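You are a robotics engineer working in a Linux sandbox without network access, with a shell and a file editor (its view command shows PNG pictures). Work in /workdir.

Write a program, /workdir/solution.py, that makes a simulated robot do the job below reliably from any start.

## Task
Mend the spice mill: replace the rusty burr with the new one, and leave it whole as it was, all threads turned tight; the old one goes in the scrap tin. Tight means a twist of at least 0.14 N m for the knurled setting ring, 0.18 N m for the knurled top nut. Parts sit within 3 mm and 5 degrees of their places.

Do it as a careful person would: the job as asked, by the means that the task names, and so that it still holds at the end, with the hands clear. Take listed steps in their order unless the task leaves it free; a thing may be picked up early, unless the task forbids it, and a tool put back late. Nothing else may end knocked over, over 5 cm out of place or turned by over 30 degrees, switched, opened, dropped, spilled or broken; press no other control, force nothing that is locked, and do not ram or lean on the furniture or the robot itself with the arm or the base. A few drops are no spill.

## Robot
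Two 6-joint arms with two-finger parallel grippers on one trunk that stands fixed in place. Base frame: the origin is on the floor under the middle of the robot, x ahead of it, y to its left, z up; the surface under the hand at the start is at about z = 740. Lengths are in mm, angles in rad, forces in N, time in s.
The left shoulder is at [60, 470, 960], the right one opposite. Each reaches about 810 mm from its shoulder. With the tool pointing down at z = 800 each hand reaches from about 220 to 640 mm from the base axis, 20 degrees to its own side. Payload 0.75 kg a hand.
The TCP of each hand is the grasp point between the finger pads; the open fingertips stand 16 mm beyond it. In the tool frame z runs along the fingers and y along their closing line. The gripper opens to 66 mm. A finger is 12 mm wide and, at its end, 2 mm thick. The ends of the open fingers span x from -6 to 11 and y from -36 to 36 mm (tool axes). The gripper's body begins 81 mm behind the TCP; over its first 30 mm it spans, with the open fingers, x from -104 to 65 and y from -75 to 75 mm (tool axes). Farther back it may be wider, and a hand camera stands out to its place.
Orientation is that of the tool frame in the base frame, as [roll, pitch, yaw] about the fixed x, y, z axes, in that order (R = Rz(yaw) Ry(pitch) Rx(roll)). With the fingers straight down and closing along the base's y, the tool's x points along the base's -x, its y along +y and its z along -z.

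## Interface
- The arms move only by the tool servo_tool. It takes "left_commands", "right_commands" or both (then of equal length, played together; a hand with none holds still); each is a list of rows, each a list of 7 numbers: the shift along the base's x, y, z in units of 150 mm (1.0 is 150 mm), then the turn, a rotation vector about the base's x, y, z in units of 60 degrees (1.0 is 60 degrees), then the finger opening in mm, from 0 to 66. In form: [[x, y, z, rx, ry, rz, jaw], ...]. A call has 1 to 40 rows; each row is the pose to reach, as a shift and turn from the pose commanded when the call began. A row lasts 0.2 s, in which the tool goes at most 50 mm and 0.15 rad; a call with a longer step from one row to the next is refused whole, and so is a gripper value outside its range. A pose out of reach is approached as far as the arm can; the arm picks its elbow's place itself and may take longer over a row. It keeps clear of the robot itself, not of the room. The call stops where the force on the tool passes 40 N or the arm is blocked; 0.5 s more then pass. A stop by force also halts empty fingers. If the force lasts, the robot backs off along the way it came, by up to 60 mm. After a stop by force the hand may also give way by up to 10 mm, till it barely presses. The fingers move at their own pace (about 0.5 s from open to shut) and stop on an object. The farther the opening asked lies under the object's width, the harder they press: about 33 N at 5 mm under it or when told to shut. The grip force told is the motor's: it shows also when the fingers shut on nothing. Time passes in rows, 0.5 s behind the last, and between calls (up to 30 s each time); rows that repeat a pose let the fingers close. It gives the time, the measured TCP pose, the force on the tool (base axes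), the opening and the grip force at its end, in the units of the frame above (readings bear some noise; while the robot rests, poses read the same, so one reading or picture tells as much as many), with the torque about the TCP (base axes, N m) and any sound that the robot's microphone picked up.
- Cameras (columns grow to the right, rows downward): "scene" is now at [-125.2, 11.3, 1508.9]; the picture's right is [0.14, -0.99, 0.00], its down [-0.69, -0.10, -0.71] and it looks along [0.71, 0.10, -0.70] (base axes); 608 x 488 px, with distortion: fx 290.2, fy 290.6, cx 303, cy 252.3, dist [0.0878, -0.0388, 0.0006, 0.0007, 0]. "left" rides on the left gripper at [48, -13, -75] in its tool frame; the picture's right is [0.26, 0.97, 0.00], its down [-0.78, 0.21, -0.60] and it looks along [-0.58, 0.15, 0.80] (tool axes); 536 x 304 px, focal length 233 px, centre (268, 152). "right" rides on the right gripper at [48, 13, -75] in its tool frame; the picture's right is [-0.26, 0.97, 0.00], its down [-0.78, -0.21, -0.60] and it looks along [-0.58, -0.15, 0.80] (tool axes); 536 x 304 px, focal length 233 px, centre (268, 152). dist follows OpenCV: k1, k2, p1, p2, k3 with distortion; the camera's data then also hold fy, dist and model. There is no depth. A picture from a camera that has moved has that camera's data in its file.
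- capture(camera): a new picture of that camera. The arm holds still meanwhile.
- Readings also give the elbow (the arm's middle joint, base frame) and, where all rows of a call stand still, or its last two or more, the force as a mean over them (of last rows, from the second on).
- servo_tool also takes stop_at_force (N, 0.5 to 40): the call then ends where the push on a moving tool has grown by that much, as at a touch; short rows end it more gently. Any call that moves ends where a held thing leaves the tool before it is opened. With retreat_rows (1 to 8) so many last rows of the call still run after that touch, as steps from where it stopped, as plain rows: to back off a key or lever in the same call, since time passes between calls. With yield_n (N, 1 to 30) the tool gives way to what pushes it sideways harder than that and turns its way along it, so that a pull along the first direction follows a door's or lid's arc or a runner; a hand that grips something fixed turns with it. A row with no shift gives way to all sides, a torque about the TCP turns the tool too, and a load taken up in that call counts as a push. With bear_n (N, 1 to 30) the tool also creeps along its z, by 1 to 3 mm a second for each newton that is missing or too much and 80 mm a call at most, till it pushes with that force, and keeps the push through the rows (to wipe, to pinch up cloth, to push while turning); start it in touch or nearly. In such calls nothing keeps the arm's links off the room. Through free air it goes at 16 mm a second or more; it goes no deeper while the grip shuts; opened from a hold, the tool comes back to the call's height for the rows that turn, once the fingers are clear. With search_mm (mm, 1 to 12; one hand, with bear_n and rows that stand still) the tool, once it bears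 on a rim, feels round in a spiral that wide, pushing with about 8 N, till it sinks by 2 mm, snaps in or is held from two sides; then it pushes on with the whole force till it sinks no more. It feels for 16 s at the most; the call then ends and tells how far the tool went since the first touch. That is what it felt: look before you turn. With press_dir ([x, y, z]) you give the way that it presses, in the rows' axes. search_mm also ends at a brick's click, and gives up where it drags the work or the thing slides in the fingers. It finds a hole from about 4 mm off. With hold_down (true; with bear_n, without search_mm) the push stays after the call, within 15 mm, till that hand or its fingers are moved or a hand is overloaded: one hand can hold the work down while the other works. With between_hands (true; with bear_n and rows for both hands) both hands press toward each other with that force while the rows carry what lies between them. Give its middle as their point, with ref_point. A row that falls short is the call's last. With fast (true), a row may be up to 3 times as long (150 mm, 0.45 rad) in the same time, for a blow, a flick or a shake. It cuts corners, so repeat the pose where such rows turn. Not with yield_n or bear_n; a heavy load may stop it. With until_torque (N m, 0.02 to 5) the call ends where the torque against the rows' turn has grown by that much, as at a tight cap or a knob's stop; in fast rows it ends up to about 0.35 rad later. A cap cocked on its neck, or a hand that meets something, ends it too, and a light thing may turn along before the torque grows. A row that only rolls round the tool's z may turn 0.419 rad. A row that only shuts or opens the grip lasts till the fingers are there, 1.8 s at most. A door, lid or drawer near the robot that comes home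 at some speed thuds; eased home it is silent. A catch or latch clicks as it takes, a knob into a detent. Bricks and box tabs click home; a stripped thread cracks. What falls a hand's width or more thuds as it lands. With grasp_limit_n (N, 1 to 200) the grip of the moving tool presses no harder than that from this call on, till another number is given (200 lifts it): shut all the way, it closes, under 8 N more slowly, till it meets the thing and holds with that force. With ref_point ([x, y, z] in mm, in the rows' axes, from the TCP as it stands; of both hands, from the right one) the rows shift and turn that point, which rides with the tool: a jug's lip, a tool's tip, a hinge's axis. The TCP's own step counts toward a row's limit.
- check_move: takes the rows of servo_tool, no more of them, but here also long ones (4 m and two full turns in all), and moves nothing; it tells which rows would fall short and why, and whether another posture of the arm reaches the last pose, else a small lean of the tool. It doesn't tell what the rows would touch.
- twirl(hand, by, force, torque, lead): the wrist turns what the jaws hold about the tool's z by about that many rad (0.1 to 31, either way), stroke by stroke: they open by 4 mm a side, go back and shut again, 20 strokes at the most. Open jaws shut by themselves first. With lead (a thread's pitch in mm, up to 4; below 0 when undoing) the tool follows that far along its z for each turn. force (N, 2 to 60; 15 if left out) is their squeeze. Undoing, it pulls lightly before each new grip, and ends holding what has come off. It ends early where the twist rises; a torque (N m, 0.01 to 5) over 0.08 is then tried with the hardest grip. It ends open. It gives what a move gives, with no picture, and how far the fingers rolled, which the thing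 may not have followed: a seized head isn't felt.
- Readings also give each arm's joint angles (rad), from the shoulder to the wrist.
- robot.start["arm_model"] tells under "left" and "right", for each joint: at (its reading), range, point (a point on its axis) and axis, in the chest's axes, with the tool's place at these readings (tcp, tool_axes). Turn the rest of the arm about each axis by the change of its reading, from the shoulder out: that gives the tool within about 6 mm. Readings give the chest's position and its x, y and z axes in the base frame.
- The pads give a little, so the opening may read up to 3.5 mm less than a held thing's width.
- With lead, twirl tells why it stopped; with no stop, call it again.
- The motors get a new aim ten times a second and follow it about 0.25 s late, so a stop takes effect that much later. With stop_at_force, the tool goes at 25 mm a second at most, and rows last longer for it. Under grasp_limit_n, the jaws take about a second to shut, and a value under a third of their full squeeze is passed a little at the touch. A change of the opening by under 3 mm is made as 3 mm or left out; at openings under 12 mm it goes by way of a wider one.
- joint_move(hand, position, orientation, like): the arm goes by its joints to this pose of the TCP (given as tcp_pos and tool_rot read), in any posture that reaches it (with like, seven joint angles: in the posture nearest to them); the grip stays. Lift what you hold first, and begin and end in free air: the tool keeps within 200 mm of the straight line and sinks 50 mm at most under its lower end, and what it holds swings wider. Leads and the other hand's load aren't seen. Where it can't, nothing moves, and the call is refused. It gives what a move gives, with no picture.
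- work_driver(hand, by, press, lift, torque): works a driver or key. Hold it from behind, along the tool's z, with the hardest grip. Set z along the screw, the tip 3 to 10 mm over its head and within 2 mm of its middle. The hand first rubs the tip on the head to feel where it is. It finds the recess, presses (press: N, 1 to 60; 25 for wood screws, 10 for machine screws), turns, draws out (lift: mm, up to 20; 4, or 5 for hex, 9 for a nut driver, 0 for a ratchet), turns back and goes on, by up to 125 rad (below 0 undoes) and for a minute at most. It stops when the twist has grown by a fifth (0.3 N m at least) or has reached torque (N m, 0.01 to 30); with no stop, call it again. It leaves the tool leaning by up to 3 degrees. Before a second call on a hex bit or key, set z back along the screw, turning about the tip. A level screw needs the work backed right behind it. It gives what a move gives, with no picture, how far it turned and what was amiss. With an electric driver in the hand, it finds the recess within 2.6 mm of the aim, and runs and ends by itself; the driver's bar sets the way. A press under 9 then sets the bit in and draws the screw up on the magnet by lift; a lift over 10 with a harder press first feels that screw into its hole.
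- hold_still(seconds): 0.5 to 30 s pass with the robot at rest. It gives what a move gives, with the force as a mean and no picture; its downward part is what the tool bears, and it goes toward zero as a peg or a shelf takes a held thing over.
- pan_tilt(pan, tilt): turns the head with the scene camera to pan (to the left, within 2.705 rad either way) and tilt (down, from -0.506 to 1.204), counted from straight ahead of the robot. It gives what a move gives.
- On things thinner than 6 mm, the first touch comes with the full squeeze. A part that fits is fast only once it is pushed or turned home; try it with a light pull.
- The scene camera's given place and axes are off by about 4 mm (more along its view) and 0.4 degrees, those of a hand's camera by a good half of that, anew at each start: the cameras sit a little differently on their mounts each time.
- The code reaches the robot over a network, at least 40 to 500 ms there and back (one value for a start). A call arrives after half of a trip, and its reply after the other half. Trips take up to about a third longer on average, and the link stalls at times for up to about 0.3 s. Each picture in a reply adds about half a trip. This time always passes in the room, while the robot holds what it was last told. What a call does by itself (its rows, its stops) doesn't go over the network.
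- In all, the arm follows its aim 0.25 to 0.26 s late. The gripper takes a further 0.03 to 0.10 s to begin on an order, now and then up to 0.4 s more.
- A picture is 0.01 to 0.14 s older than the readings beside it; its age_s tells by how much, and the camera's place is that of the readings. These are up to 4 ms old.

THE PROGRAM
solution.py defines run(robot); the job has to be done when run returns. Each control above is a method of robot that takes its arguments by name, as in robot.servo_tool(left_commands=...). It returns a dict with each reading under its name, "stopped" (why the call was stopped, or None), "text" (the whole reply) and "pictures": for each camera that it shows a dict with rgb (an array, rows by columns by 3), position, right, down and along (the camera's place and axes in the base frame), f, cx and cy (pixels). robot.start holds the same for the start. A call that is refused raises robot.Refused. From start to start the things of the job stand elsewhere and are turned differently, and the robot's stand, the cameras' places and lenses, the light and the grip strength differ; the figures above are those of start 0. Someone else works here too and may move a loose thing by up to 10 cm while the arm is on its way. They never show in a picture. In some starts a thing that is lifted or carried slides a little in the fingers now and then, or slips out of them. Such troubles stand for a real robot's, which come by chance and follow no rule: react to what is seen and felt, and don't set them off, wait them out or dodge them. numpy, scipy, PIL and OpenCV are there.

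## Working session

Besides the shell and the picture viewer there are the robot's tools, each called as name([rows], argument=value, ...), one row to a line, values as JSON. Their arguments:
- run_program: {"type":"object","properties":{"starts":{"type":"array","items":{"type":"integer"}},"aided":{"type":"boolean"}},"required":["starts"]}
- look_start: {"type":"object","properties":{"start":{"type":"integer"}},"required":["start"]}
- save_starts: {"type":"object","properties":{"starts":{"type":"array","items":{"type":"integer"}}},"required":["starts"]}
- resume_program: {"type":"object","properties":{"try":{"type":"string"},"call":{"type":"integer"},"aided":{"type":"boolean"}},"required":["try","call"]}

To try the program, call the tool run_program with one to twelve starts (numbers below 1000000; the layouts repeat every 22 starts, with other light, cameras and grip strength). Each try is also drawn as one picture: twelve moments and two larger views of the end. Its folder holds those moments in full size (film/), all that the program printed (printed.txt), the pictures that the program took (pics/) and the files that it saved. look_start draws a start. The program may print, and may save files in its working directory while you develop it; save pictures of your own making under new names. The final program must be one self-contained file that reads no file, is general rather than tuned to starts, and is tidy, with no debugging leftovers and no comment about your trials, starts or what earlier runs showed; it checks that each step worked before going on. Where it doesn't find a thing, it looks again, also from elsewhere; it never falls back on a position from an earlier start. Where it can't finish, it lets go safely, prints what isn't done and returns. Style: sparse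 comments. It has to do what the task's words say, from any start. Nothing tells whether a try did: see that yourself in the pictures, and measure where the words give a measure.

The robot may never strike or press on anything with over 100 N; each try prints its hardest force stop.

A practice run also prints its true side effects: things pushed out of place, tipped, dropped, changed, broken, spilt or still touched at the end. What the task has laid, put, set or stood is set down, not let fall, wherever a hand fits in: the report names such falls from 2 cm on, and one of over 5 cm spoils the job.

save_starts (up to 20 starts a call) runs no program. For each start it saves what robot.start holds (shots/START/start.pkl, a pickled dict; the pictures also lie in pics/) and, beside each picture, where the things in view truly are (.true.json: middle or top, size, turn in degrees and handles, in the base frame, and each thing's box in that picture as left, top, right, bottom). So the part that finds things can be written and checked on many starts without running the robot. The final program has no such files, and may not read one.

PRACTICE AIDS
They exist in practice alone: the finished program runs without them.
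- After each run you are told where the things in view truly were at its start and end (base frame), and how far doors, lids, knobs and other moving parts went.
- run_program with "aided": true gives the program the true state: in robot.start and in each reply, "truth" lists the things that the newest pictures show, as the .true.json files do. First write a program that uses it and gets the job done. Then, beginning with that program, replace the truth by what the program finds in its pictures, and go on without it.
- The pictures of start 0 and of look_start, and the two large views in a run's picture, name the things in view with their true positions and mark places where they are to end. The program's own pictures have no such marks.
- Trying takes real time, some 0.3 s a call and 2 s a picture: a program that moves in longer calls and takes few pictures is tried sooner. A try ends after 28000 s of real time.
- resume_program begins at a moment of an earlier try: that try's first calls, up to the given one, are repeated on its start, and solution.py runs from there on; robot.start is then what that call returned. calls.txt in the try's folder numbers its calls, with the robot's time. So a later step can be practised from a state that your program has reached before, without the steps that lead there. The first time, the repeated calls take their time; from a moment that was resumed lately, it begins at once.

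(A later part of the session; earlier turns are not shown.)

run_program(starts=[30,36,44,45,46,47,48,49,50,51,52,53], aided=true)

```text
start 30: the program ran to its end; ended at 1294 s after 782 calls; force stops 0; side effects: none; picture: runs/041_start30/film.png
truly, at the start (base frame, mm): spice mill body middle [523.0, 166.0, 826.0], turned -109.0 degrees; new burr middle [409.0, -59.0, 761.0], turned -99.0 degrees; mill hopper middle [523.0, 166.0, 850.0], turned -109.0 degrees; mill crank middle [537.0, 203.0, 907.0], turned -109.0 degrees; knurled setting ring middle [523.0, 166.0, 884.0], turned -109.0 degrees; knurled top nut middle [523.0, 166.0, 910.0], turned -109.0 degrees; rusty burr middle [523.0, 166.0, 827.0], turned -109.0 degrees; scrap tin top [606.0, -135.0, 744.0], turned -103.0 degrees; spare part tray middle [409.0, -59.0, 746.0], turned -99.0 degrees
truly, at the end (base frame, mm): spice mill body middle [517.0, 163.0, 826.0], turned -115.0 degrees; new burr middle [517.0, 163.0, 827.0], turned -84.0 degrees; mill hopper middle [517.0, 162.0, 850.0], turned -116.0 degrees; mill crank middle [533.0, 200.0, 907.0], turned -114.0 degrees; knurled setting ring middle [517.0, 163.0, 884.0], turned 38.0 degrees; knurled top nut middle [517.0, 163.0, 910.0], turned 142.0 degrees; rusty burr middle [607.0, -133.0, 761.0], turned -146.0 degrees; scrap tin top [606.0, -135.0, 744.0], turned -103.0 degrees; small yellow t-shirt middle [562.0, 541.0, 774.0], its own corners (two of the hem, then the upper outer ends) [[562.0, 472.0, 742.0], [562.0, 529.0, 741.0], [656.0, 570.0, 741.0], [480.0, 482.0, 745.0]], the middle of its top edge [567.0, 632.0, 741.0], 21% lying open
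#782 1294s PRINT The mill is mended.

start 36: the program ran to its end; ended at 1221 s after 718 calls; force stops 0; side effects: none; picture: runs/041_start36/film.png
truly, at the start (base frame, mm): spice mill body middle [455.0, 67.0, 826.0], turned -147.0 degrees; new burr middle [397.0, -139.0, 761.0], turned -56.0 degrees; mill hopper middle [455.0, 67.0, 850.0], turned -147.0 degrees; mill crank middle [489.0, 88.0, 907.0], turned -147.0 degrees; knurled setting ring middle [455.0, 67.0, 884.0], turned -147.0 degrees; knurled top nut middle [455.0, 67.0, 910.0], turned -147.0 degrees; rusty burr middle [455.0, 67.0, 827.0], turned -147.0 degrees; scrap tin top [617.0, -221.0, 744.0], turned -89.0 degrees; spare part tray middle [397.0, -139.0, 746.0], turned -56.0 degrees
truly, at the end (base frame, mm): spice mill body middle [454.0, 68.0, 826.0], turned -148.0 degrees; new burr middle [454.0, 67.0, 827.0], turned -23.0 degrees; mill hopper middle [454.0, 66.0, 850.0], turned -148.0 degrees; mill crank middle [488.0, 89.0, 907.0], turned -147.0 degrees; knurled setting ring middle [454.0, 67.0, 884.0], turned 3.0 degrees; knurled top nut middle [454.0, 67.0, 910.0], turned 128.0 degrees; rusty burr middle [620.0, -220.0, 761.0], turned 136.0 degrees; scrap tin top [617.0, -221.0, 744.0], turned -89.0 degrees; small yellow t-shirt middle [562.0, 441.0, 774.0], its own corners (two of the hem, then the upper outer ends) [[562.0, 372.0, 742.0], [562.0, 429.0, 741.0], [656.0, 470.0, 741.0], [480.0, 382.0, 745.0]], the middle of its top edge [567.0, 532.0, 741.0], 21% lying open; spare part tray middle [398.0, -139.0, 746.0], turned -56.0 degrees
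#718 1220s PRINT The mill is mended.

start 44: the program ran to its end; ended at 1522 s after 839 calls; force stops 0; side effects: none; picture: runs/041_start44/film.png
truly, at the start (base frame, mm): spice mill body middle [511.0, 243.0, 826.0], turned -152.0 degrees; new burr middle [437.0, -10.0, 761.0], turned -116.0 degrees; mill hopper middle [512.0, 243.0, 850.0], turned -152.0 degrees; mill crank middle [547.0, 261.0, 907.0], turned -152.0 degrees; knurled setting ring middle [512.0, 243.0, 884.0], turned -152.0 degrees; knurled top nut middle [512.0, 243.0, 910.0], turned -152.0 degrees; rusty burr middle [512.0, 243.0, 827.0], turned -152.0 degrees; scrap tin top [614.0, -81.0, 744.0], turned -111.0 degrees; spare part tray middle [437.0, -10.0, 746.0], turned -116.0 degrees
truly, at the end (base frame, mm): spice mill body middle [510.0, 241.0, 826.0], turned -155.0 degrees; mill hopper middle [510.0, 240.0, 850.0], turned -155.0 degrees; mill crank middle [546.0, 257.0, 907.0], turned -156.0 degrees; knurled setting ring middle [510.0, 240.0, 884.0], turned -4.0 degrees; knurled top nut middle [510.0, 240.0, 910.0], turned 86.0 degrees; rusty burr middle [616.0, -80.0, 761.0], turned 148.0 degrees; scrap tin top [614.0, -81.0, 744.0], turned -111.0 degrees; small yellow t-shirt middle [562.0, 591.0, 774.0], its own corners (two of the hem, then the upper outer ends) [[562.0, 522.0, 742.0], [562.0, 579.0, 741.0], [656.0, 620.0, 741.0], [480.0, 532.0, 745.0]], the middle of its top edge [567.0, 682.0, 741.0], 21% lying open
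#450 820s PRINT Trying to fit the hopper: the hopper does not go down the spindle.
#839 1522s PRINT The mill is mended.

start 45: the program ran to its end; ended at 1196 s after 727 calls; force stops 0; side effects: none; picture: runs/041_start45/film.png
truly, at the start (base frame, mm): spice mill body middle [456.0, 97.0, 826.0], turned -78.0 degrees; new burr middle [387.0, -68.0, 761.0], turned -97.0 degrees; mill hopper middle [457.0, 97.0, 850.0], turned -78.0 degrees; mill crank middle [449.0, 136.0, 907.0], turned -78.0 degrees; knurled setting ring middle [457.0, 97.0, 884.0], turned -78.0 degrees; knurled top nut middle [457.0, 97.0, 910.0], turned -78.0 degrees; rusty burr middle [457.0, 97.0, 827.0], turned -78.0 degrees; scrap tin top [601.0, -96.0, 744.0], turned -104.0 degrees; spare part tray middle [387.0, -68.0, 746.0], turned -97.0 degrees; small yellow t-shirt middle [562.0, 541.0, 774.0], its own corners (two of the hem, then the upper outer ends) [[562.0, 472.0, 742.0], [562.0, 529.0, 741.0], [656.0, 570.0, 741.0], [480.0, 482.0, 745.0]], the middle of its top edge [567.0, 632.0, 741.0], 21% lying open
truly, at the end (base frame, mm): spice mill body middle [455.0, 97.0, 826.0], turned -80.0 degrees; new burr middle [456.0, 97.0, 827.0], turned -66.0 degrees; mill hopper middle [456.0, 97.0, 850.0], turned -80.0 degrees; mill crank middle [447.0, 136.0, 907.0], turned -77.0 degrees; knurled setting ring middle [456.0, 97.0, 884.0], turned 70.0 degrees; knurled top nut middle [456.0, 97.0, 910.0], turned -164.0 degrees; rusty burr middle [605.0, -93.0, 761.0], turned -122.0 degrees; scrap tin top [601.0, -96.0, 744.0], turned -104.0 degrees; small yellow t-shirt middle [562.0, 541.0, 774.0], its own corners (two of the hem, then the upper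 outer ends) [[562.0, 472.0, 742.0], [562.0, 529.0, 741.0], [656.0, 570.0, 741.0], [480.0, 482.0, 745.0]], the middle of its top edge [567.0, 632.0, 741.0], 21% lying open
#727 1196s PRINT The mill is mended.

start 46: the program ran to its end; ended at 1093 s after 682 calls; force stops 0; side effects: none; picture: runs/041_start46/film.png
truly, at the start (base frame, mm): spice mill body middle [547.0, 230.0, 826.0], turned -64.0 degrees; new burr middle [397.0, -30.0, 761.0], turned -93.0 degrees; mill hopper middle [548.0, 230.0, 850.0], turned -64.0 degrees; mill crank middle [530.0, 266.0, 907.0], turned -64.0 degrees; knurled setting ring middle [548.0, 230.0, 884.0], turned -64.0 degrees; knurled top nut middle [548.0, 230.0, 910.0], turned -64.0 degrees; rusty burr middle [548.0, 230.0, 827.0], turned -64.0 degrees; scrap tin top [605.0, -85.0, 744.0], turned -90.0 degrees; spare part tray middle [397.0, -30.0, 746.0], turned -93.0 degrees
truly, at the end (base frame, mm): spice mill body middle [547.0, 230.0, 826.0], turned -64.0 degrees; new burr middle [547.0, 230.0, 827.0], turned -49.0 degrees; mill hopper middle [547.0, 230.0, 850.0], turned -65.0 degrees; mill crank middle [531.0, 266.0, 907.0], turned -66.0 degrees; knurled setting ring middle [547.0, 230.0, 884.0], turned 81.0 degrees; knurled top nut middle [547.0, 230.0, 910.0], turned -161.0 degrees; rusty burr middle [610.0, -81.0, 761.0], turned -124.0 degrees; scrap tin top [605.0, -85.0, 744.0], turned -90.0 degrees; small yellow t-shirt middle [562.0, 591.0, 774.0], its own corners (two of the hem, then the upper outer ends) [[562.0, 522.0, 742.0], [562.0, 579.0, 741.0], [656.0, 620.0, 741.0], [480.0, 532.0, 745.0]], the middle of its top edge [567.0, 682.0, 741.0], 21% lying open
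#682 1093s PRINT The mill is mended.

start 47: the program ran to its end; ended at 1188 s after 748 calls; force stops 0; side effects: none; picture: runs/041_start47/film.png
truly, at the start (base frame, mm): spice mill body middle [456.0, 102.0, 826.0], turned -109.0 degrees; new burr middle [439.0, -86.0, 761.0], turned -94.0 degrees; mill hopper middle [457.0, 102.0, 850.0], turned -109.0 degrees; mill crank middle [470.0, 140.0, 907.0], turned -109.0 degrees; knurled setting ring middle [457.0, 102.0, 884.0], turned -109.0 degrees; knurled top nut middle [457.0, 102.0, 910.0], turned -109.0 degrees; rusty burr middle [457.0, 102.0, 827.0], turned -109.0 degrees; scrap tin top [685.0, -142.0, 744.0], turned -79.0 degrees; spare part tray middle [439.0, -86.0, 746.0], turned -94.0 degrees
truly, at the end (base frame, mm): spice mill body middle [454.0, 102.0, 826.0], turned -112.0 degrees; new burr middle [455.0, 101.0, 827.0], turned -65.0 degrees; mill hopper middle [455.0, 101.0, 850.0], turned -112.0 degrees; mill crank middle [468.0, 139.0, 907.0], turned -110.0 degrees; knurled setting ring middle [455.0, 101.0, 884.0], turned 40.0 degrees; knurled top nut middle [455.0, 101.0, 910.0], turned 176.0 degrees; rusty burr middle [687.0, -141.0, 761.0], turned -168.0 degrees; scrap tin top [685.0, -142.0, 744.0], turned -79.0 degrees; small yellow t-shirt middle [612.0, 491.0, 774.0], its own corners (two of the hem, then the upper outer ends) [[612.0, 422.0, 742.0], [612.0, 479.0, 741.0], [706.0, 520.0, 741.0], [530.0, 432.0, 745.0]], the middle of its top edge [617.0, 582.0, 741.0], 21% lying open
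#748 1188s PRINT The mill is mended.

start 48: the program ran to its end; ended at 1375 s after 761 calls; force stops 0; side effects: none; picture: runs/041_start48/film.png
truly, at the start (base frame, mm): spice mill body middle [499.0, 115.0, 826.0], turned -138.0 degrees; new burr middle [493.0, -155.0, 761.0], turned -62.0 degrees; mill hopper middle [500.0, 115.0, 850.0], turned -138.0 degrees; mill crank middle [529.0, 142.0, 907.0], turned -138.0 degrees; knurled setting ring middle [500.0, 115.0, 884.0], turned -138.0 degrees; knurled top nut middle [500.0, 115.0, 910.0], turned -138.0 degrees; rusty burr middle [500.0, 115.0, 827.0], turned -138.0 degrees; scrap tin top [705.0, -235.0, 744.0], turned -90.0 degrees; spare part tray middle [493.0, -155.0, 746.0], turned -62.0 degrees
truly, at the end (base frame, mm): spice mill body middle [499.0, 115.0, 826.0], turned -138.0 degrees; new burr middle [499.0, 114.0, 827.0], turned -27.0 degrees; mill hopper middle [499.0, 114.0, 850.0], turned -138.0 degrees; mill crank middle [528.0, 142.0, 907.0], turned -136.0 degrees; knurled setting ring middle [500.0, 115.0, 884.0], turned 1.0 degrees; knurled top nut middle [500.0, 115.0, 910.0], turned 140.0 degrees; rusty burr middle [707.0, -234.0, 761.0], turned 160.0 degrees; scrap tin top [705.0, -235.0, 744.0], turned -90.0 degrees; small yellow t-shirt middle [662.0, 441.0, 774.0], its own corners (two of the hem, then the upper outer ends) [[662.0, 372.0, 742.0], [662.0, 429.0, 741.0], [756.0, 470.0, 741.0], [580.0, 382.0, 745.0]], the middle of its top edge [667.0, 532.0, 741.0], 21% lying open; spare part tray middle [494.0, -154.0, 746.0], turned -62.0 degrees
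#592 1071s PRINT Trying to fit the top nut: the top nut does not catch its thread.
#761 1375s PRINT The mill is mended.

start 49: the program ran to its end; ended at 1051 s after 583 calls; force stops 0; side effects: none; picture: runs/041_start49/film.png
truly, at the start (base frame, mm): spice mill body middle [412.0, 86.0, 826.0], turned -54.0 degrees; new burr middle [447.0, -111.0, 761.0], turned -107.0 degrees; mill hopper middle [413.0, 86.0, 850.0], turned -54.0 degrees; mill crank middle [389.0, 118.0, 907.0], turned -54.0 degrees; knurled setting ring middle [413.0, 86.0, 884.0], turned -54.0 degrees; knurled top nut middle [413.0, 86.0, 910.0], turned -54.0 degrees; rusty burr middle [413.0, 86.0, 827.0], turned -54.0 degrees; scrap tin top [608.0, -106.0, 744.0], turned -90.0 degrees; spare part tray middle [447.0, -111.0, 746.0], turned -107.0 degrees
truly, at the end (base frame, mm): spice mill body middle [412.0, 86.0, 826.0], turned -54.0 degrees; new burr middle [412.0, 86.0, 827.0], turned -70.0 degrees; mill hopper middle [412.0, 86.0, 850.0], turned -56.0 degrees; mill crank middle [613.0, 314.0, 752.0], turned -7.0 degrees; knurled setting ring middle [412.0, 86.0, 884.0], turned 92.0 degrees; knurled top nut middle [386.0, 295.0, 749.0], turned -97.0 degrees; rusty burr middle [612.0, -100.0, 761.0], turned -98.0 degrees; scrap tin top [608.0, -106.0, 744.0], turned -90.0 degrees; small yellow t-shirt middle [562.0, 541.0, 774.0], its own corners (two of the hem, then the upper outer ends) [[562.0, 472.0, 742.0], [562.0, 529.0, 741.0], [656.0, 570.0, 741.0], [480.0, 482.0, 745.0]], the middle of its top edge [567.0, 632.0, 741.0], 21% lying open; spare part tray middle [447.0, -111.0, 746.0], turned -107.0 degrees
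#532 949s PRINT Trying to fit the crank: the crank left the fingers.
#543 969s FOUND crank on table TRUE#543 [563.0, 313.0] foot 740.0 yaw -22.0 tilt 0
#556 998s PRINT Trying to fit the crank: the crank left the fingers.
#567 1019s FOUND crank on table TRUE#567 [613.0, 314.0] foot 740.0 yaw -7.0 tilt 90
#569 1035s PRINT Trying to fit the crank: the hand cannot get at the crank.
#571 1037s PRINT Trying to fit the crank: the hand cannot get at the crank.
#573 1040s PRINT Trying to fit the crank: the hand cannot get at the crank.
#575 1042s PRINT Trying to fit the crank: the hand cannot get at the crank.
#577 1044s PRINT Trying to fit the crank: the hand cannot get at the crank.
#579 1046s PRINT Trying to fit the crank: the hand cannot get at the crank.
#583 1051s PRINT Not done: fit the crank; fit the top nut; set the crank straight.

start 50: the program ran to its end; ended at 1355 s after 751 calls; force stops 0; side effects: none; picture: runs/041_start50/film.png
truly, at the start (base frame, mm): spice mill body middle [501.0, 172.0, 826.0], turned -133.0 degrees; new burr middle [481.0, -91.0, 761.0], turned -63.0 degrees; mill hopper middle [501.0, 172.0, 850.0], turned -133.0 degrees; mill crank middle [528.0, 201.0, 907.0], turned -133.0 degrees; knurled setting ring middle [501.0, 172.0, 884.0], turned -133.0 degrees; knurled top nut middle [501.0, 172.0, 910.0], turned -133.0 degrees; rusty burr middle [501.0, 172.0, 827.0], turned -133.0 degrees; scrap tin top [655.0, -135.0, 744.0], turned -90.0 degrees; spare part tray middle [481.0, -91.0, 746.0], turned -63.0 degrees
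truly, at the end (base frame, mm): spice mill body middle [501.0, 172.0, 826.0], turned -133.0 degrees; new burr middle [501.0, 172.0, 827.0], turned -44.0 degrees; mill hopper middle [501.0, 172.0, 850.0], turned -134.0 degrees; mill crank middle [529.0, 200.0, 907.0], turned -135.0 degrees; knurled setting ring middle [501.0, 172.0, 884.0], turned 14.0 degrees; knurled top nut middle [501.0, 172.0, 910.0], turned 132.0 degrees; rusty burr middle [660.0, -132.0, 761.0], turned -173.0 degrees; scrap tin top [655.0, -135.0, 744.0], turned -90.0 degrees; small yellow t-shirt middle [612.0, 541.0, 774.0], its own corners (two of the hem, then the upper outer ends) [[612.0, 472.0, 742.0], [612.0, 529.0, 741.0], [706.0, 570.0, 741.0], [530.0, 482.0, 745.0]], the middle of its top edge [617.0, 632.0, 741.0], 21% lying open
#751 1355s PRINT The mill is mended.

start 51: the program ran to its end; ended at 1851 s after 889 calls; force stops 2, the hardest at 40 N; side effects: none; picture: runs/041_start51/film.png
truly, at the start (base frame, mm): spice mill body middle [392.0, 25.0, 826.0], turned -93.0 degrees; new burr middle [421.0, -158.0, 761.0], turned -101.0 degrees; mill hopper middle [393.0, 25.0, 850.0], turned -93.0 degrees; mill crank middle [395.0, 65.0, 907.0], turned -93.0 degrees; knurled setting ring middle [393.0, 25.0, 884.0], turned -93.0 degrees; knurled top nut middle [393.0, 25.0, 910.0], turned -93.0 degrees; rusty burr middle [393.0, 25.0, 827.0], turned -93.0 degrees; scrap tin top [598.0, -180.0, 744.0], turned -112.0 degrees; spare part tray middle [421.0, -158.0, 746.0], turned -101.0 degrees
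truly, at the end (base frame, mm): spice mill body middle [387.0, 23.0, 826.0], turned -98.0 degrees; new burr middle [387.0, 23.0, 827.0], turned 25.0 degrees; mill hopper middle [387.0, 23.0, 850.0], turned -98.0 degrees; mill crank middle [395.0, 62.0, 907.0], turned -100.0 degrees; knurled setting ring middle [388.0, 23.0, 884.0], turned 45.0 degrees; knurled top nut middle [388.0, 23.0, 910.0], turned 163.0 degrees; rusty burr middle [599.0, -180.0, 761.0], turned -117.0 degrees; scrap tin top [599.0, -180.0, 744.0], turned -112.0 degrees; small yellow t-shirt middle [562.0, 491.0, 774.0], its own corners (two of the hem, then the upper outer ends) [[562.0, 422.0, 742.0], [562.0, 479.0, 741.0], [656.0, 520.0, 741.0], [480.0, 432.0, 745.0]], the middle of its top edge [567.0, 582.0, 741.0], 21% lying open; spare part tray middle [429.0, -153.0, 746.0], turned -102.0 degrees
#343 712s PRINT Trying to put the rusty burr in the scrap tin: the fingers missed the rusty burr.
#391 807s PRINT Trying to fetch the new burr: the new burr left the fingers.
#401 822s FOUND new burr on table TRUE#401 [420.0, -156.0] foot 744.0 yaw -108.0 tilt 0
#406 834s FOUND shift right new burr* take [ 422. -152.  767.] [-0.1  -0.03 -1.  ] put [298. -88. 763.] [-0.08  0.05 -1.  ]
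#413 850s PRINT Trying to fetch the new burr: the right arm was stopped (stopped in row 3 (right hand): the force on the tool passed its limit at 40 N (the readings are from after the stop); the comma
#422 866s FOUND shift right new burr* take [ 422. -152.  767.] [-0.1  -0.03 -1.  ] put [298. -88. 763.] [-0.08  0.05 -1.  ]
#429 883s PRINT Trying to fetch the new burr: the right arm was stopped (stopped in row 3 (right hand): the force on the tool passed its limit at 40 N (the readings are from after the stop); the comma
#438 899s FOUND shift right new burr* take [ 415. -152.  767.] [-0.1  -0.03 -1.  ] put [ 364. -357.  763.] [-0.03  0.09 -1.  ]
#457 946s PRINT Trying to fetch the new burr: the hand cannot get at the new burr.
#465 957s FOUND shift right new burr* take [ 455. -138.  766.] [-0.07 -0.07 -1.  ] put [ 358. -350.  763.] [ 0.04 -0.09 -1.  ]
#674 1372s PRINT Trying to fit the crank: the crank left the fingers.
#686 1398s FOUND crank on table TRUE#686 [542.0, 130.0] foot 740.0 yaw -107.0 tilt 0
#689 1415s FOUND shift left crank take [533. 100. 757.] [ 0.  0. -1.] put [369. 377. 763.] [ 0.  0. -1.]
#889 1851s PRINT The mill is mended.

start 52: the program ran to its end; ended at 2557 s after 1447 calls; force stops 0; side effects: sm burr old was dropped, not set down; picture: runs/041_start52/film.png
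truly, at the start (base frame, mm): spice mill body middle [523.0, 166.0, 826.0], turned -109.0 degrees; new burr middle [409.0, -59.0, 761.0], turned -99.0 degrees; mill hopper middle [523.0, 166.0, 850.0], turned -109.0 degrees; mill crank middle [537.0, 203.0, 907.0], turned -109.0 degrees; knurled setting ring middle [523.0, 166.0, 884.0], turned -109.0 degrees; knurled top nut middle [523.0, 166.0, 910.0], turned -109.0 degrees; rusty burr middle [523.0, 166.0, 827.0], turned -109.0 degrees; scrap tin top [606.0, -135.0, 744.0], turned -103.0 degrees; spare part tray middle [409.0, -59.0, 746.0], turned -99.0 degrees
truly, at the end (base frame, mm): spice mill body middle [523.0, 166.0, 826.0], turned -109.0 degrees; new burr middle [409.0, -59.0, 761.0], turned -99.0 degrees; mill hopper middle [380.0, 437.0, 768.0], turned -80.0 degrees; mill crank middle [362.0, 256.0, 756.0], turned -111.0 degrees; knurled setting ring middle [569.0, 340.0, 746.0], turned 57.0 degrees; knurled top nut middle [452.0, 363.0, 749.0], turned -162.0 degrees; rusty burr middle [353.0, 71.0, 755.0], turned -100.0 degrees; scrap tin top [606.0, -135.0, 744.0], turned -103.0 degrees; small yellow t-shirt middle [562.0, 541.0, 774.0], its own corners (two of the hem, then the upper outer ends) [[562.0, 472.0, 742.0], [562.0, 529.0, 741.0], [656.0, 570.0, 741.0], [480.0, 482.0, 745.0]], the middle of its top edge [567.0, 632.0, 741.0], 21% lying open
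ly.
#834 1478s FOUND shift right rusty burr* take [329.  64. 757.] [ 0.55  0.34 -0.76] put [ 428. -275.  762.] [-0.38  0.69 -0.62]
#869 1537s FOUND shift right rusty burr* take [329.  64. 757.] [ 0.55  0.33 -0.76] put [ 428. -275.  762.] [-0.38  0.69 -0.62]
#904 1595s FOUND shift right rusty burr* take [328.  62. 757.] [ 0.56  0.32 -0.76] put [ 428. -275.  762.] [-0.38  0.69 -0.62]
#939 1654s FOUND shift right rusty burr* take [328.  61. 757.] [ 0.54  0.35 -0.76] put [ 428. -275.  762.] [-0.38  0.69 -0.62]
#974 1712s FOUND shift right rusty burr* take [327.  64. 757.] [ 0.55  0.34 -0.76] put [ 428. -275.  762.] [-0.38  0.69 -0.62]
#1006 1760s PRINT Trying to put the rusty burr in the scrap tin: the rusty burr lies badly.
#1020 1789s PRINT Trying to put the rusty burr in the scrap tin: the hand cannot get at the rusty burr.
#1032 1809s FOUND shift right rusty burr* take [326.  64. 757.] [ 0.55  0.34 -0.76] put [ 428. -275.  762.] [-0.38  0.69 -0.62]
#1067 1868s FOUND shift right rusty burr* take [327.  60. 757.] [ 0.54  0.34 -0.76] put [ 428. -275.  762.] [-0.38  0.69 -0.62]
#1102 1927s FOUND shift right rusty burr* take [326.  62. 757.] [ 0.55  0.33 -0.76] put [ 428. -275.  762.] [-0.38  0.69 -0.62]
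#1137 1986s FOUND shift right rusty burr* take [326.  59. 757.] [ 0.55  0.34 -0.76] put [ 428. -275.  762.] [-0.38  0.69 -0.62]
#1172 2045s FOUND shift right rusty burr* take [325.  60. 757.] [ 0.55  0.34 -0.76] put [ 428. -275.  762.] [-0.38  0.69 -0.62]
#1204 2093s PRINT Trying to put the rusty burr in the scrap tin: the rusty burr lies badly.
#1218 2122s FOUND shift right rusty burr* take [324.  63. 757.] [ 0.55  0.34 -0.76] put [ 428. -275.  762.] [-0.38  0.69 -0.62]
#1264 2209s FOUND shift right rusty burr* take [324.  60. 757.] [ 0.54  0.35 -0.76] put [ 428. -275.  762.] [-0.38  0.69 -0.62]
#1309 2294s FOUND shift right rusty burr* take [323.  62. 757.] [ 0.55  0.34 -0.76] put [ 428. -275.  762.] [-0.38  0.69 -0.62]
#1354 2380s FOUND shift right rusty burr* take [322.  62. 757.] [ 0.55  0.34 -0.76] put [ 428. -275.  762.] [-0.38  0.69 -0.62]
#1399 2467s FOUND shift right rusty burr* take [321.  62. 757.] [ 0.55  0.34 -0.76] put [ 428. -275.  762.] [-0.38  0.69 -0.62]
#1441 2542s PRINT Trying to put the rusty burr in the scrap tin: the rusty burr lies badly.
#1447 2557s PRINT Not done: put the rusty burr in the scrap tin; fetch the new burr; fit the new burr; fit the hopper; set the hopper straight; fit the setting ring; fit the crank; fit the top nut; se

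start 53: the program ran to its end; ended at 1357 s after 766 calls; force stops 0; side effects: none; picture: runs/041_start53/film.png
truly, at the start (base frame, mm): spice mill body middle [469.0, 118.0, 826.0], turned -95.0 degrees; new burr middle [454.0, -152.0, 761.0], turned -109.0 degrees; mill hopper middle [470.0, 118.0, 850.0], turned -95.0 degrees; mill crank middle [473.0, 158.0, 907.0], turned -95.0 degrees; knurled setting ring middle [470.0, 118.0, 884.0], turned -95.0 degrees; knurled top nut middle [470.0, 118.0, 910.0], turned -95.0 degrees; rusty burr middle [470.0, 118.0, 827.0], turned -95.0 degrees; scrap tin top [671.0, -146.0, 744.0], turned -92.0 degrees; spare part tray middle [454.0, -152.0, 746.0], turned -109.0 degrees; small yellow t-shirt middle [612.0, 491.0, 774.0], its own corners (two of the hem, then the upper outer ends) [[612.0, 422.0, 742.0], [612.0, 479.0, 741.0], [706.0, 520.0, 741.0], [530.0, 432.0, 745.0]], the middle of its top edge [617.0, 582.0, 741.0], 21% lying open
truly, at the end (base frame, mm): spice mill body middle [454.0, 110.0, 826.0], turned -111.0 degrees; new burr middle [454.0, 110.0, 827.0], turned -100.0 degrees; mill hopper middle [454.0, 110.0, 850.0], turned -111.0 degrees; mill crank middle [470.0, 147.0, 907.0], turned -114.0 degrees; knurled setting ring middle [454.0, 110.0, 884.0], turned 54.0 degrees; knurled top nut middle [454.0, 110.0, 910.0], turned -177.0 degrees; rusty burr middle [673.0, -143.0, 761.0], turned -130.0 degrees; scrap tin top [671.0, -146.0, 744.0], turned -92.0 degrees; small yellow t-shirt middle [612.0, 491.0, 774.0], its own corners (two of the hem, then the upper outer ends) [[612.0, 422.0, 742.0], [612.0, 479.0, 741.0], [706.0, 520.0, 741.0], [530.0, 432.0, 745.0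]], the middle of its top edge [617.0, 582.0, 741.0], 21% lying open; spare part tray middle [455.0, -151.0, 746.0], turned -109.0 degrees
#287 524s PRINT Trying to take off the hopper: the hopper left the fingers.
#294 532s FOUND hopper on mill TRUE#294 [469.0, 117.0] foot 822.0 yaw -101.0 tilt 0
#538 947s PRINT Trying to fit the setting ring: the setting ring does not go down the spindle.
#766 1357s PRINT The mill is mended.
```

```bash
cd /workdir/src; grep -vE "inspected|located mill|measure" ../runs/041_start52/out.txt | sed -n '30,75p' | sed -E 's/ 740.0//g' | cut -c1-190
```

```text
#302 562s == step 7 take off the rusty burr wall 846
#322 593s spot rusty burr [385.0 105.0] yaw -122.7 tilt 0.0
#323 596s > heard: thud
#324 597s PRINT Trying to take off the rusty burr: the rusty burr left the fingers.
#324 597s == step 7 take off the rusty burr wall 886
#333 614s recognise True rusty burr* TRUE#333 [342.0, 126.0] foot 721.0 yaw -163.0 tilt 111
#333 614s hand search rusty burr* [342.8 145.6] yaw 99.1 tilt 0.0 TRUE#333 [342.0, 126.0] foot 721.0 yaw -163.0 tilt 111
#333 614s FOUND rusty burr on table TRUE#333 [342.0, 126.0] foot 721.0 yaw -163.0 tilt 111
#333 614s == step 8 put the rusty burr in the scrap tin wall 913
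#337 626s scene scrap tin [608.6 -134.2] yaw -104.4 tilt 0.0 TRUE#337 [606.0, -135.0] foot 0 yaw -103.0 tilt None
#342 636s located scrap tin [609.4 -132.5] yaw -103.4 tilt 0.0 TRUE#342 [606.0, -135.0] foot yaw -103.0 tilt 0 
#345 641s FOUND shift left rusty burr* take [342. 151. 762.] [ 0.11 -0.71 -0.7 ] put [291.  45. 758.] [ 0.56  0.32 -0.76]
#349 652s NOT sighted rusty burr like 0.39
#366 685s recognise True rusty burr* TRUE#366 [353.0, 71.0] foot 721.0 yaw -100.0 tilt 111
#366 685s hand search rusty burr* [349.4 66.7] yaw -147.4 tilt 0.0 TRUE#366 [353.0, 71.0] foot 721.0 yaw -100.0 tilt 111
#369 696s PRINT Trying to put the rusty burr in the scrap tin: the hand cannot get at the rusty burr.
#369 696s == step 8 put the rusty burr in the scrap tin wall 1004
#373 701s scene scrap tin [608.4 -134.3] yaw -104.7 tilt 0.0 TRUE#373 [606.0, -135.0] foot 0 yaw -103.0 tilt None
#378 710s located scrap tin [608.9 -133.3] yaw -103.5 tilt 0.0 TRUE#378 [606.0, -135.0] foot yaw -103.0 tilt 0 
#381 716s FOUND shift right rusty burr* take [341.  61. 757.] [ 0.54  0.35 -0.76] put [ 433. -275.  762.] [-0.37  0.69 -0.62]
#384 726s > right hand out of reach, approached as far as the arm can: row 7 (row 7: the arm would meet the robot's body; short by 8.0 mm and 0.0 rad)
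#387 728s > right hand out of reach, approached as far as the arm can: row 2 (row 2: the arm would meet the robot's body; short by 6.0 mm and 0.0 rad)
#389 730s > right hand out of reach, approached as far as the arm can: row 1 (row 1: the arm would meet the robot's body; short by 30.0 mm and 0.0 rad)
#391 732s > right hand out of reach, approached as far as the arm can: row 1 (row 1: the arm would meet the robot's body; short by 31.0 mm and 0.0 rad)
#393 734s > right hand out of reach, approached as far as the arm can: row 1 (row 1: the arm would meet the robot's body; short by 31.0 mm and 0.0 rad)
#395 736s > right hand out of reach, approached as far as the arm can: row 1 (row 1: the arm would meet the robot's body; short by 30.0 mm and 0.0 rad)
#397 738s > right hand out of reach, approached as far as the arm can: row 1 (row 1: the arm would meet the robot's body; short by 31.0 mm and 0.0 rad)
#399 740s > right hand out of reach, approached as far as the arm can: row 1 (row 1: the arm would meet the robot's body; short by 31.0 mm and 0.0 rad)
#403 745s > right hand out of reach, approached as far as the arm can: row 1 (row 1: the arm would meet the robot's body; short by 7.0 mm and 0.0 rad)
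#413 764s recognise True rusty burr* TRUE#413 [353.0, 71.0] foot 721.0 yaw -100.0 tilt 111
#413 764s hand search rusty burr* [345.1 67.7] yaw -150.0 tilt 0.0 TRUE#413 [353.0, 71.0] foot 721.0 yaw -100.0 tilt 111
#416 774s FOUND shift right rusty burr* take [336.  63. 757.] [ 0.56  0.32 -0.76] put [ 433. -275.  762.] [-0.37  0.69 -0.62]
#419 784s > right hand out of reach, approached as far as the arm can: row 7 (row 7: the arm would meet the robot's body; short by 9.0 mm and 0.0 rad)
#422 787s > right hand out of reach, approached as far as the arm can: row 2 (row 2: the arm would meet the robot's body; short by 9.0 mm and 0.0 rad)
#424 789s > right hand out of reach, approached as far as the arm can: row 1 (row 1: the arm would meet the robot's body; short by 34.0 mm and 0.017 rad)
#426 791s > right hand out of reach, approached as far as the arm can: row 1 (row 1: the arm would meet the robot's body; short by 32.0 mm and 0.017 rad)
#428 793s > right hand out of reach, approached as far as the arm can: row 1 (row 1: the arm would meet the robot's body; short by 32.0 mm and 0.0 rad)
#430 795s > right hand out of reach, approached as far as the arm can: row 1 (row 1: the arm would meet the robot's body; short by 33.0 mm and 0.017 rad)
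#432 797s > right hand out of reach, approached as far as the arm can: row 1 (row 1: the arm would meet the robot's body; short by 33.0 mm and 0.0 rad)
#434 799s > right hand out of reach, approached as far as the arm can: row 1 (row 1: the arm would meet the robot's body; short by 32.0 mm and 0.017 rad)
#438 803s > right hand out of reach, approached as far as the arm can: row 1 (row 1: the arm would meet the robot's body; short by 18.0 mm and 0.017 rad)
#447 821s recognise True rusty burr* TRUE#447 [353.0, 71.0] foot 721.0 yaw -100.0 tilt 111
#447 821s hand search rusty burr* [344.8 67.3] yaw -149.5 tilt 0.0 TRUE#447 [353.0, 71.0] foot 721.0 yaw -100.0 tilt 111
#450 832s FOUND shift right rusty burr* take [336.  62. 757.] [ 0.56  0.33 -0.76] put [ 433. -275.  762.] [-0.37  0.69 -0.62]
#453 842s > right hand out of reach, approached as far as the arm can: row 7 (row 7: the arm would meet the robot's body; short by 9.0 mm and 0.0 rad)
#456 845s > right hand out of reach, approached as far as the arm can: row 2 (row 2: the arm would meet the robot's body; short by 9.0 mm and 0.0 rad)
```

```bash
cd /workdir/src; python _slips.py 041 | cut -c1-220; grep -vE "inspected|located mill|measure" ../runs/041_start49/out.txt | tail -32 | head -22| sed -E 's/ 740.0//g' | cut -c1-190
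```

```text
041_start49 grip ('530 945.8', '2', 'p [562.7 318.5 756.5]') last p [562.7 318.5 756.5] slip ('531 947.7', '8', 'p [563.3 317.8 911.8]') row 6   crank [605.1 304.9] yaw -20.8 tilt 0.0 TRUE#543 [563.0, 313.0] foot yaw -22
041_start49 grip ('554 995.1', '2', 'p [605.9 302.9 756. ]') last p [605.9 302.9 756. ] slip ('555 997.0', '9', 'p [605.1 302.4 916.3]') row 6   crank** [660.6 321.4] yaw 83.5 tilt 0.0 TRUE#567 [613.0, 314.0] foot yaw -7
041_start51 grip ('389 803.6', '2', 'p [424.2 -159.2 783.4]') last p [424.2 -159.2 783.4] slip ('390 805.4', '8', 'p [423.4 -158.5 899.9]') row 5   new burr* [425.0 -150.9 744.0] yaw 17.6 tilt 0.0 TRUE#401 [420.0, -156.0
041_start51 grip ('672 1367.6', '2', 'p [514.2 203.2 754. ]') last p [514.2 203.2 754. ] slip ('673 1370.3', '8', 'p [514. 203.8 961.9]') row 8 thud  crank [533.8 96.4] yaw -106.4 tilt 0.0 TRUE#686 [542.0, 130.0] foot ya
041_start52 grip ('319 589.1', '2', 'p [526.1 172.6 849. ]') last p [525. 171.4 981.3] slip ('323 595.7', '5', 'p [383.3 102.8 984. ]') row 5 thud  rusty burr* [342.8 145.6] yaw 99.1 tilt 0.0 TRUE#333 [342.0, 126.0] foot
041_start53 grip ('284 519.5', '2', 'p [477.5 117.9 872.4]') last p [477. 120.5 924.8] slip ('286 523.3', '4', 'p [475. 121.3 994.2]') row 4   hopper on mill TRUE#294 [469.0, 117.0] foot 822.0 yaw -101.0 tilt 0
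#474 837s blocked at 159.0
#476 844s feel True height 140.0
#479 848s slid down setting ring height error -3.1 F [ 1.6 -2.  12.2]
#482 854s loose False
#508 909s tighten setting ring True (np.float64(0.08499999999999999),)
#508 909s screwed setting ring left 0.0
#518 927s == step 14 fit the crank wall 1354
#524 937s located crank [560.3 319.8] yaw -21.5 tilt 0.0 TRUE#524 [520.0, 330.0] foot yaw -23.0 tilt 0 
#532 949s PRINT Trying to fit the crank: the crank left the fingers.
#532 949s == step 14 fit the crank wall 1375
#543 969s recognise True crank TRUE#543 [563.0, 313.0] foot yaw -22.0 tilt 0
#543 969s hand search crank [605.1 304.9] yaw -20.8 tilt 0.0 TRUE#543 [563.0, 313.0] foot yaw -22.0 tilt 0
#543 969s FOUND crank on table TRUE#543 [563.0, 313.0] foot yaw -22.0 tilt 0
#547 985s located crank [604.3 304.7] yaw -20.5 tilt 0.0 TRUE#547 [563.0, 313.0] foot yaw -22.0 tilt 0 
#556 998s PRINT Trying to fit the crank: the crank left the fingers.
#556 998s == step 14 fit the crank wall 1438
#567 1019s recognise True crank** TRUE#567 [613.0, 314.0] foot yaw -7.0 tilt 90
#567 1019s hand search crank** [660.6 321.4] yaw 83.5 tilt 0.0 TRUE#567 [613.0, 314.0] foot yaw -7.0 tilt 90
#567 1019s FOUND crank on table TRUE#567 [613.0, 314.0] foot yaw -7.0 tilt 90
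#569 1035s PRINT Trying to fit the crank: the hand cannot get at the crank.
#569 1035s == step 14 fit the crank wall 1486
#571 1037s PRINT Trying to fit the crank: the hand cannot get at the crank.
```

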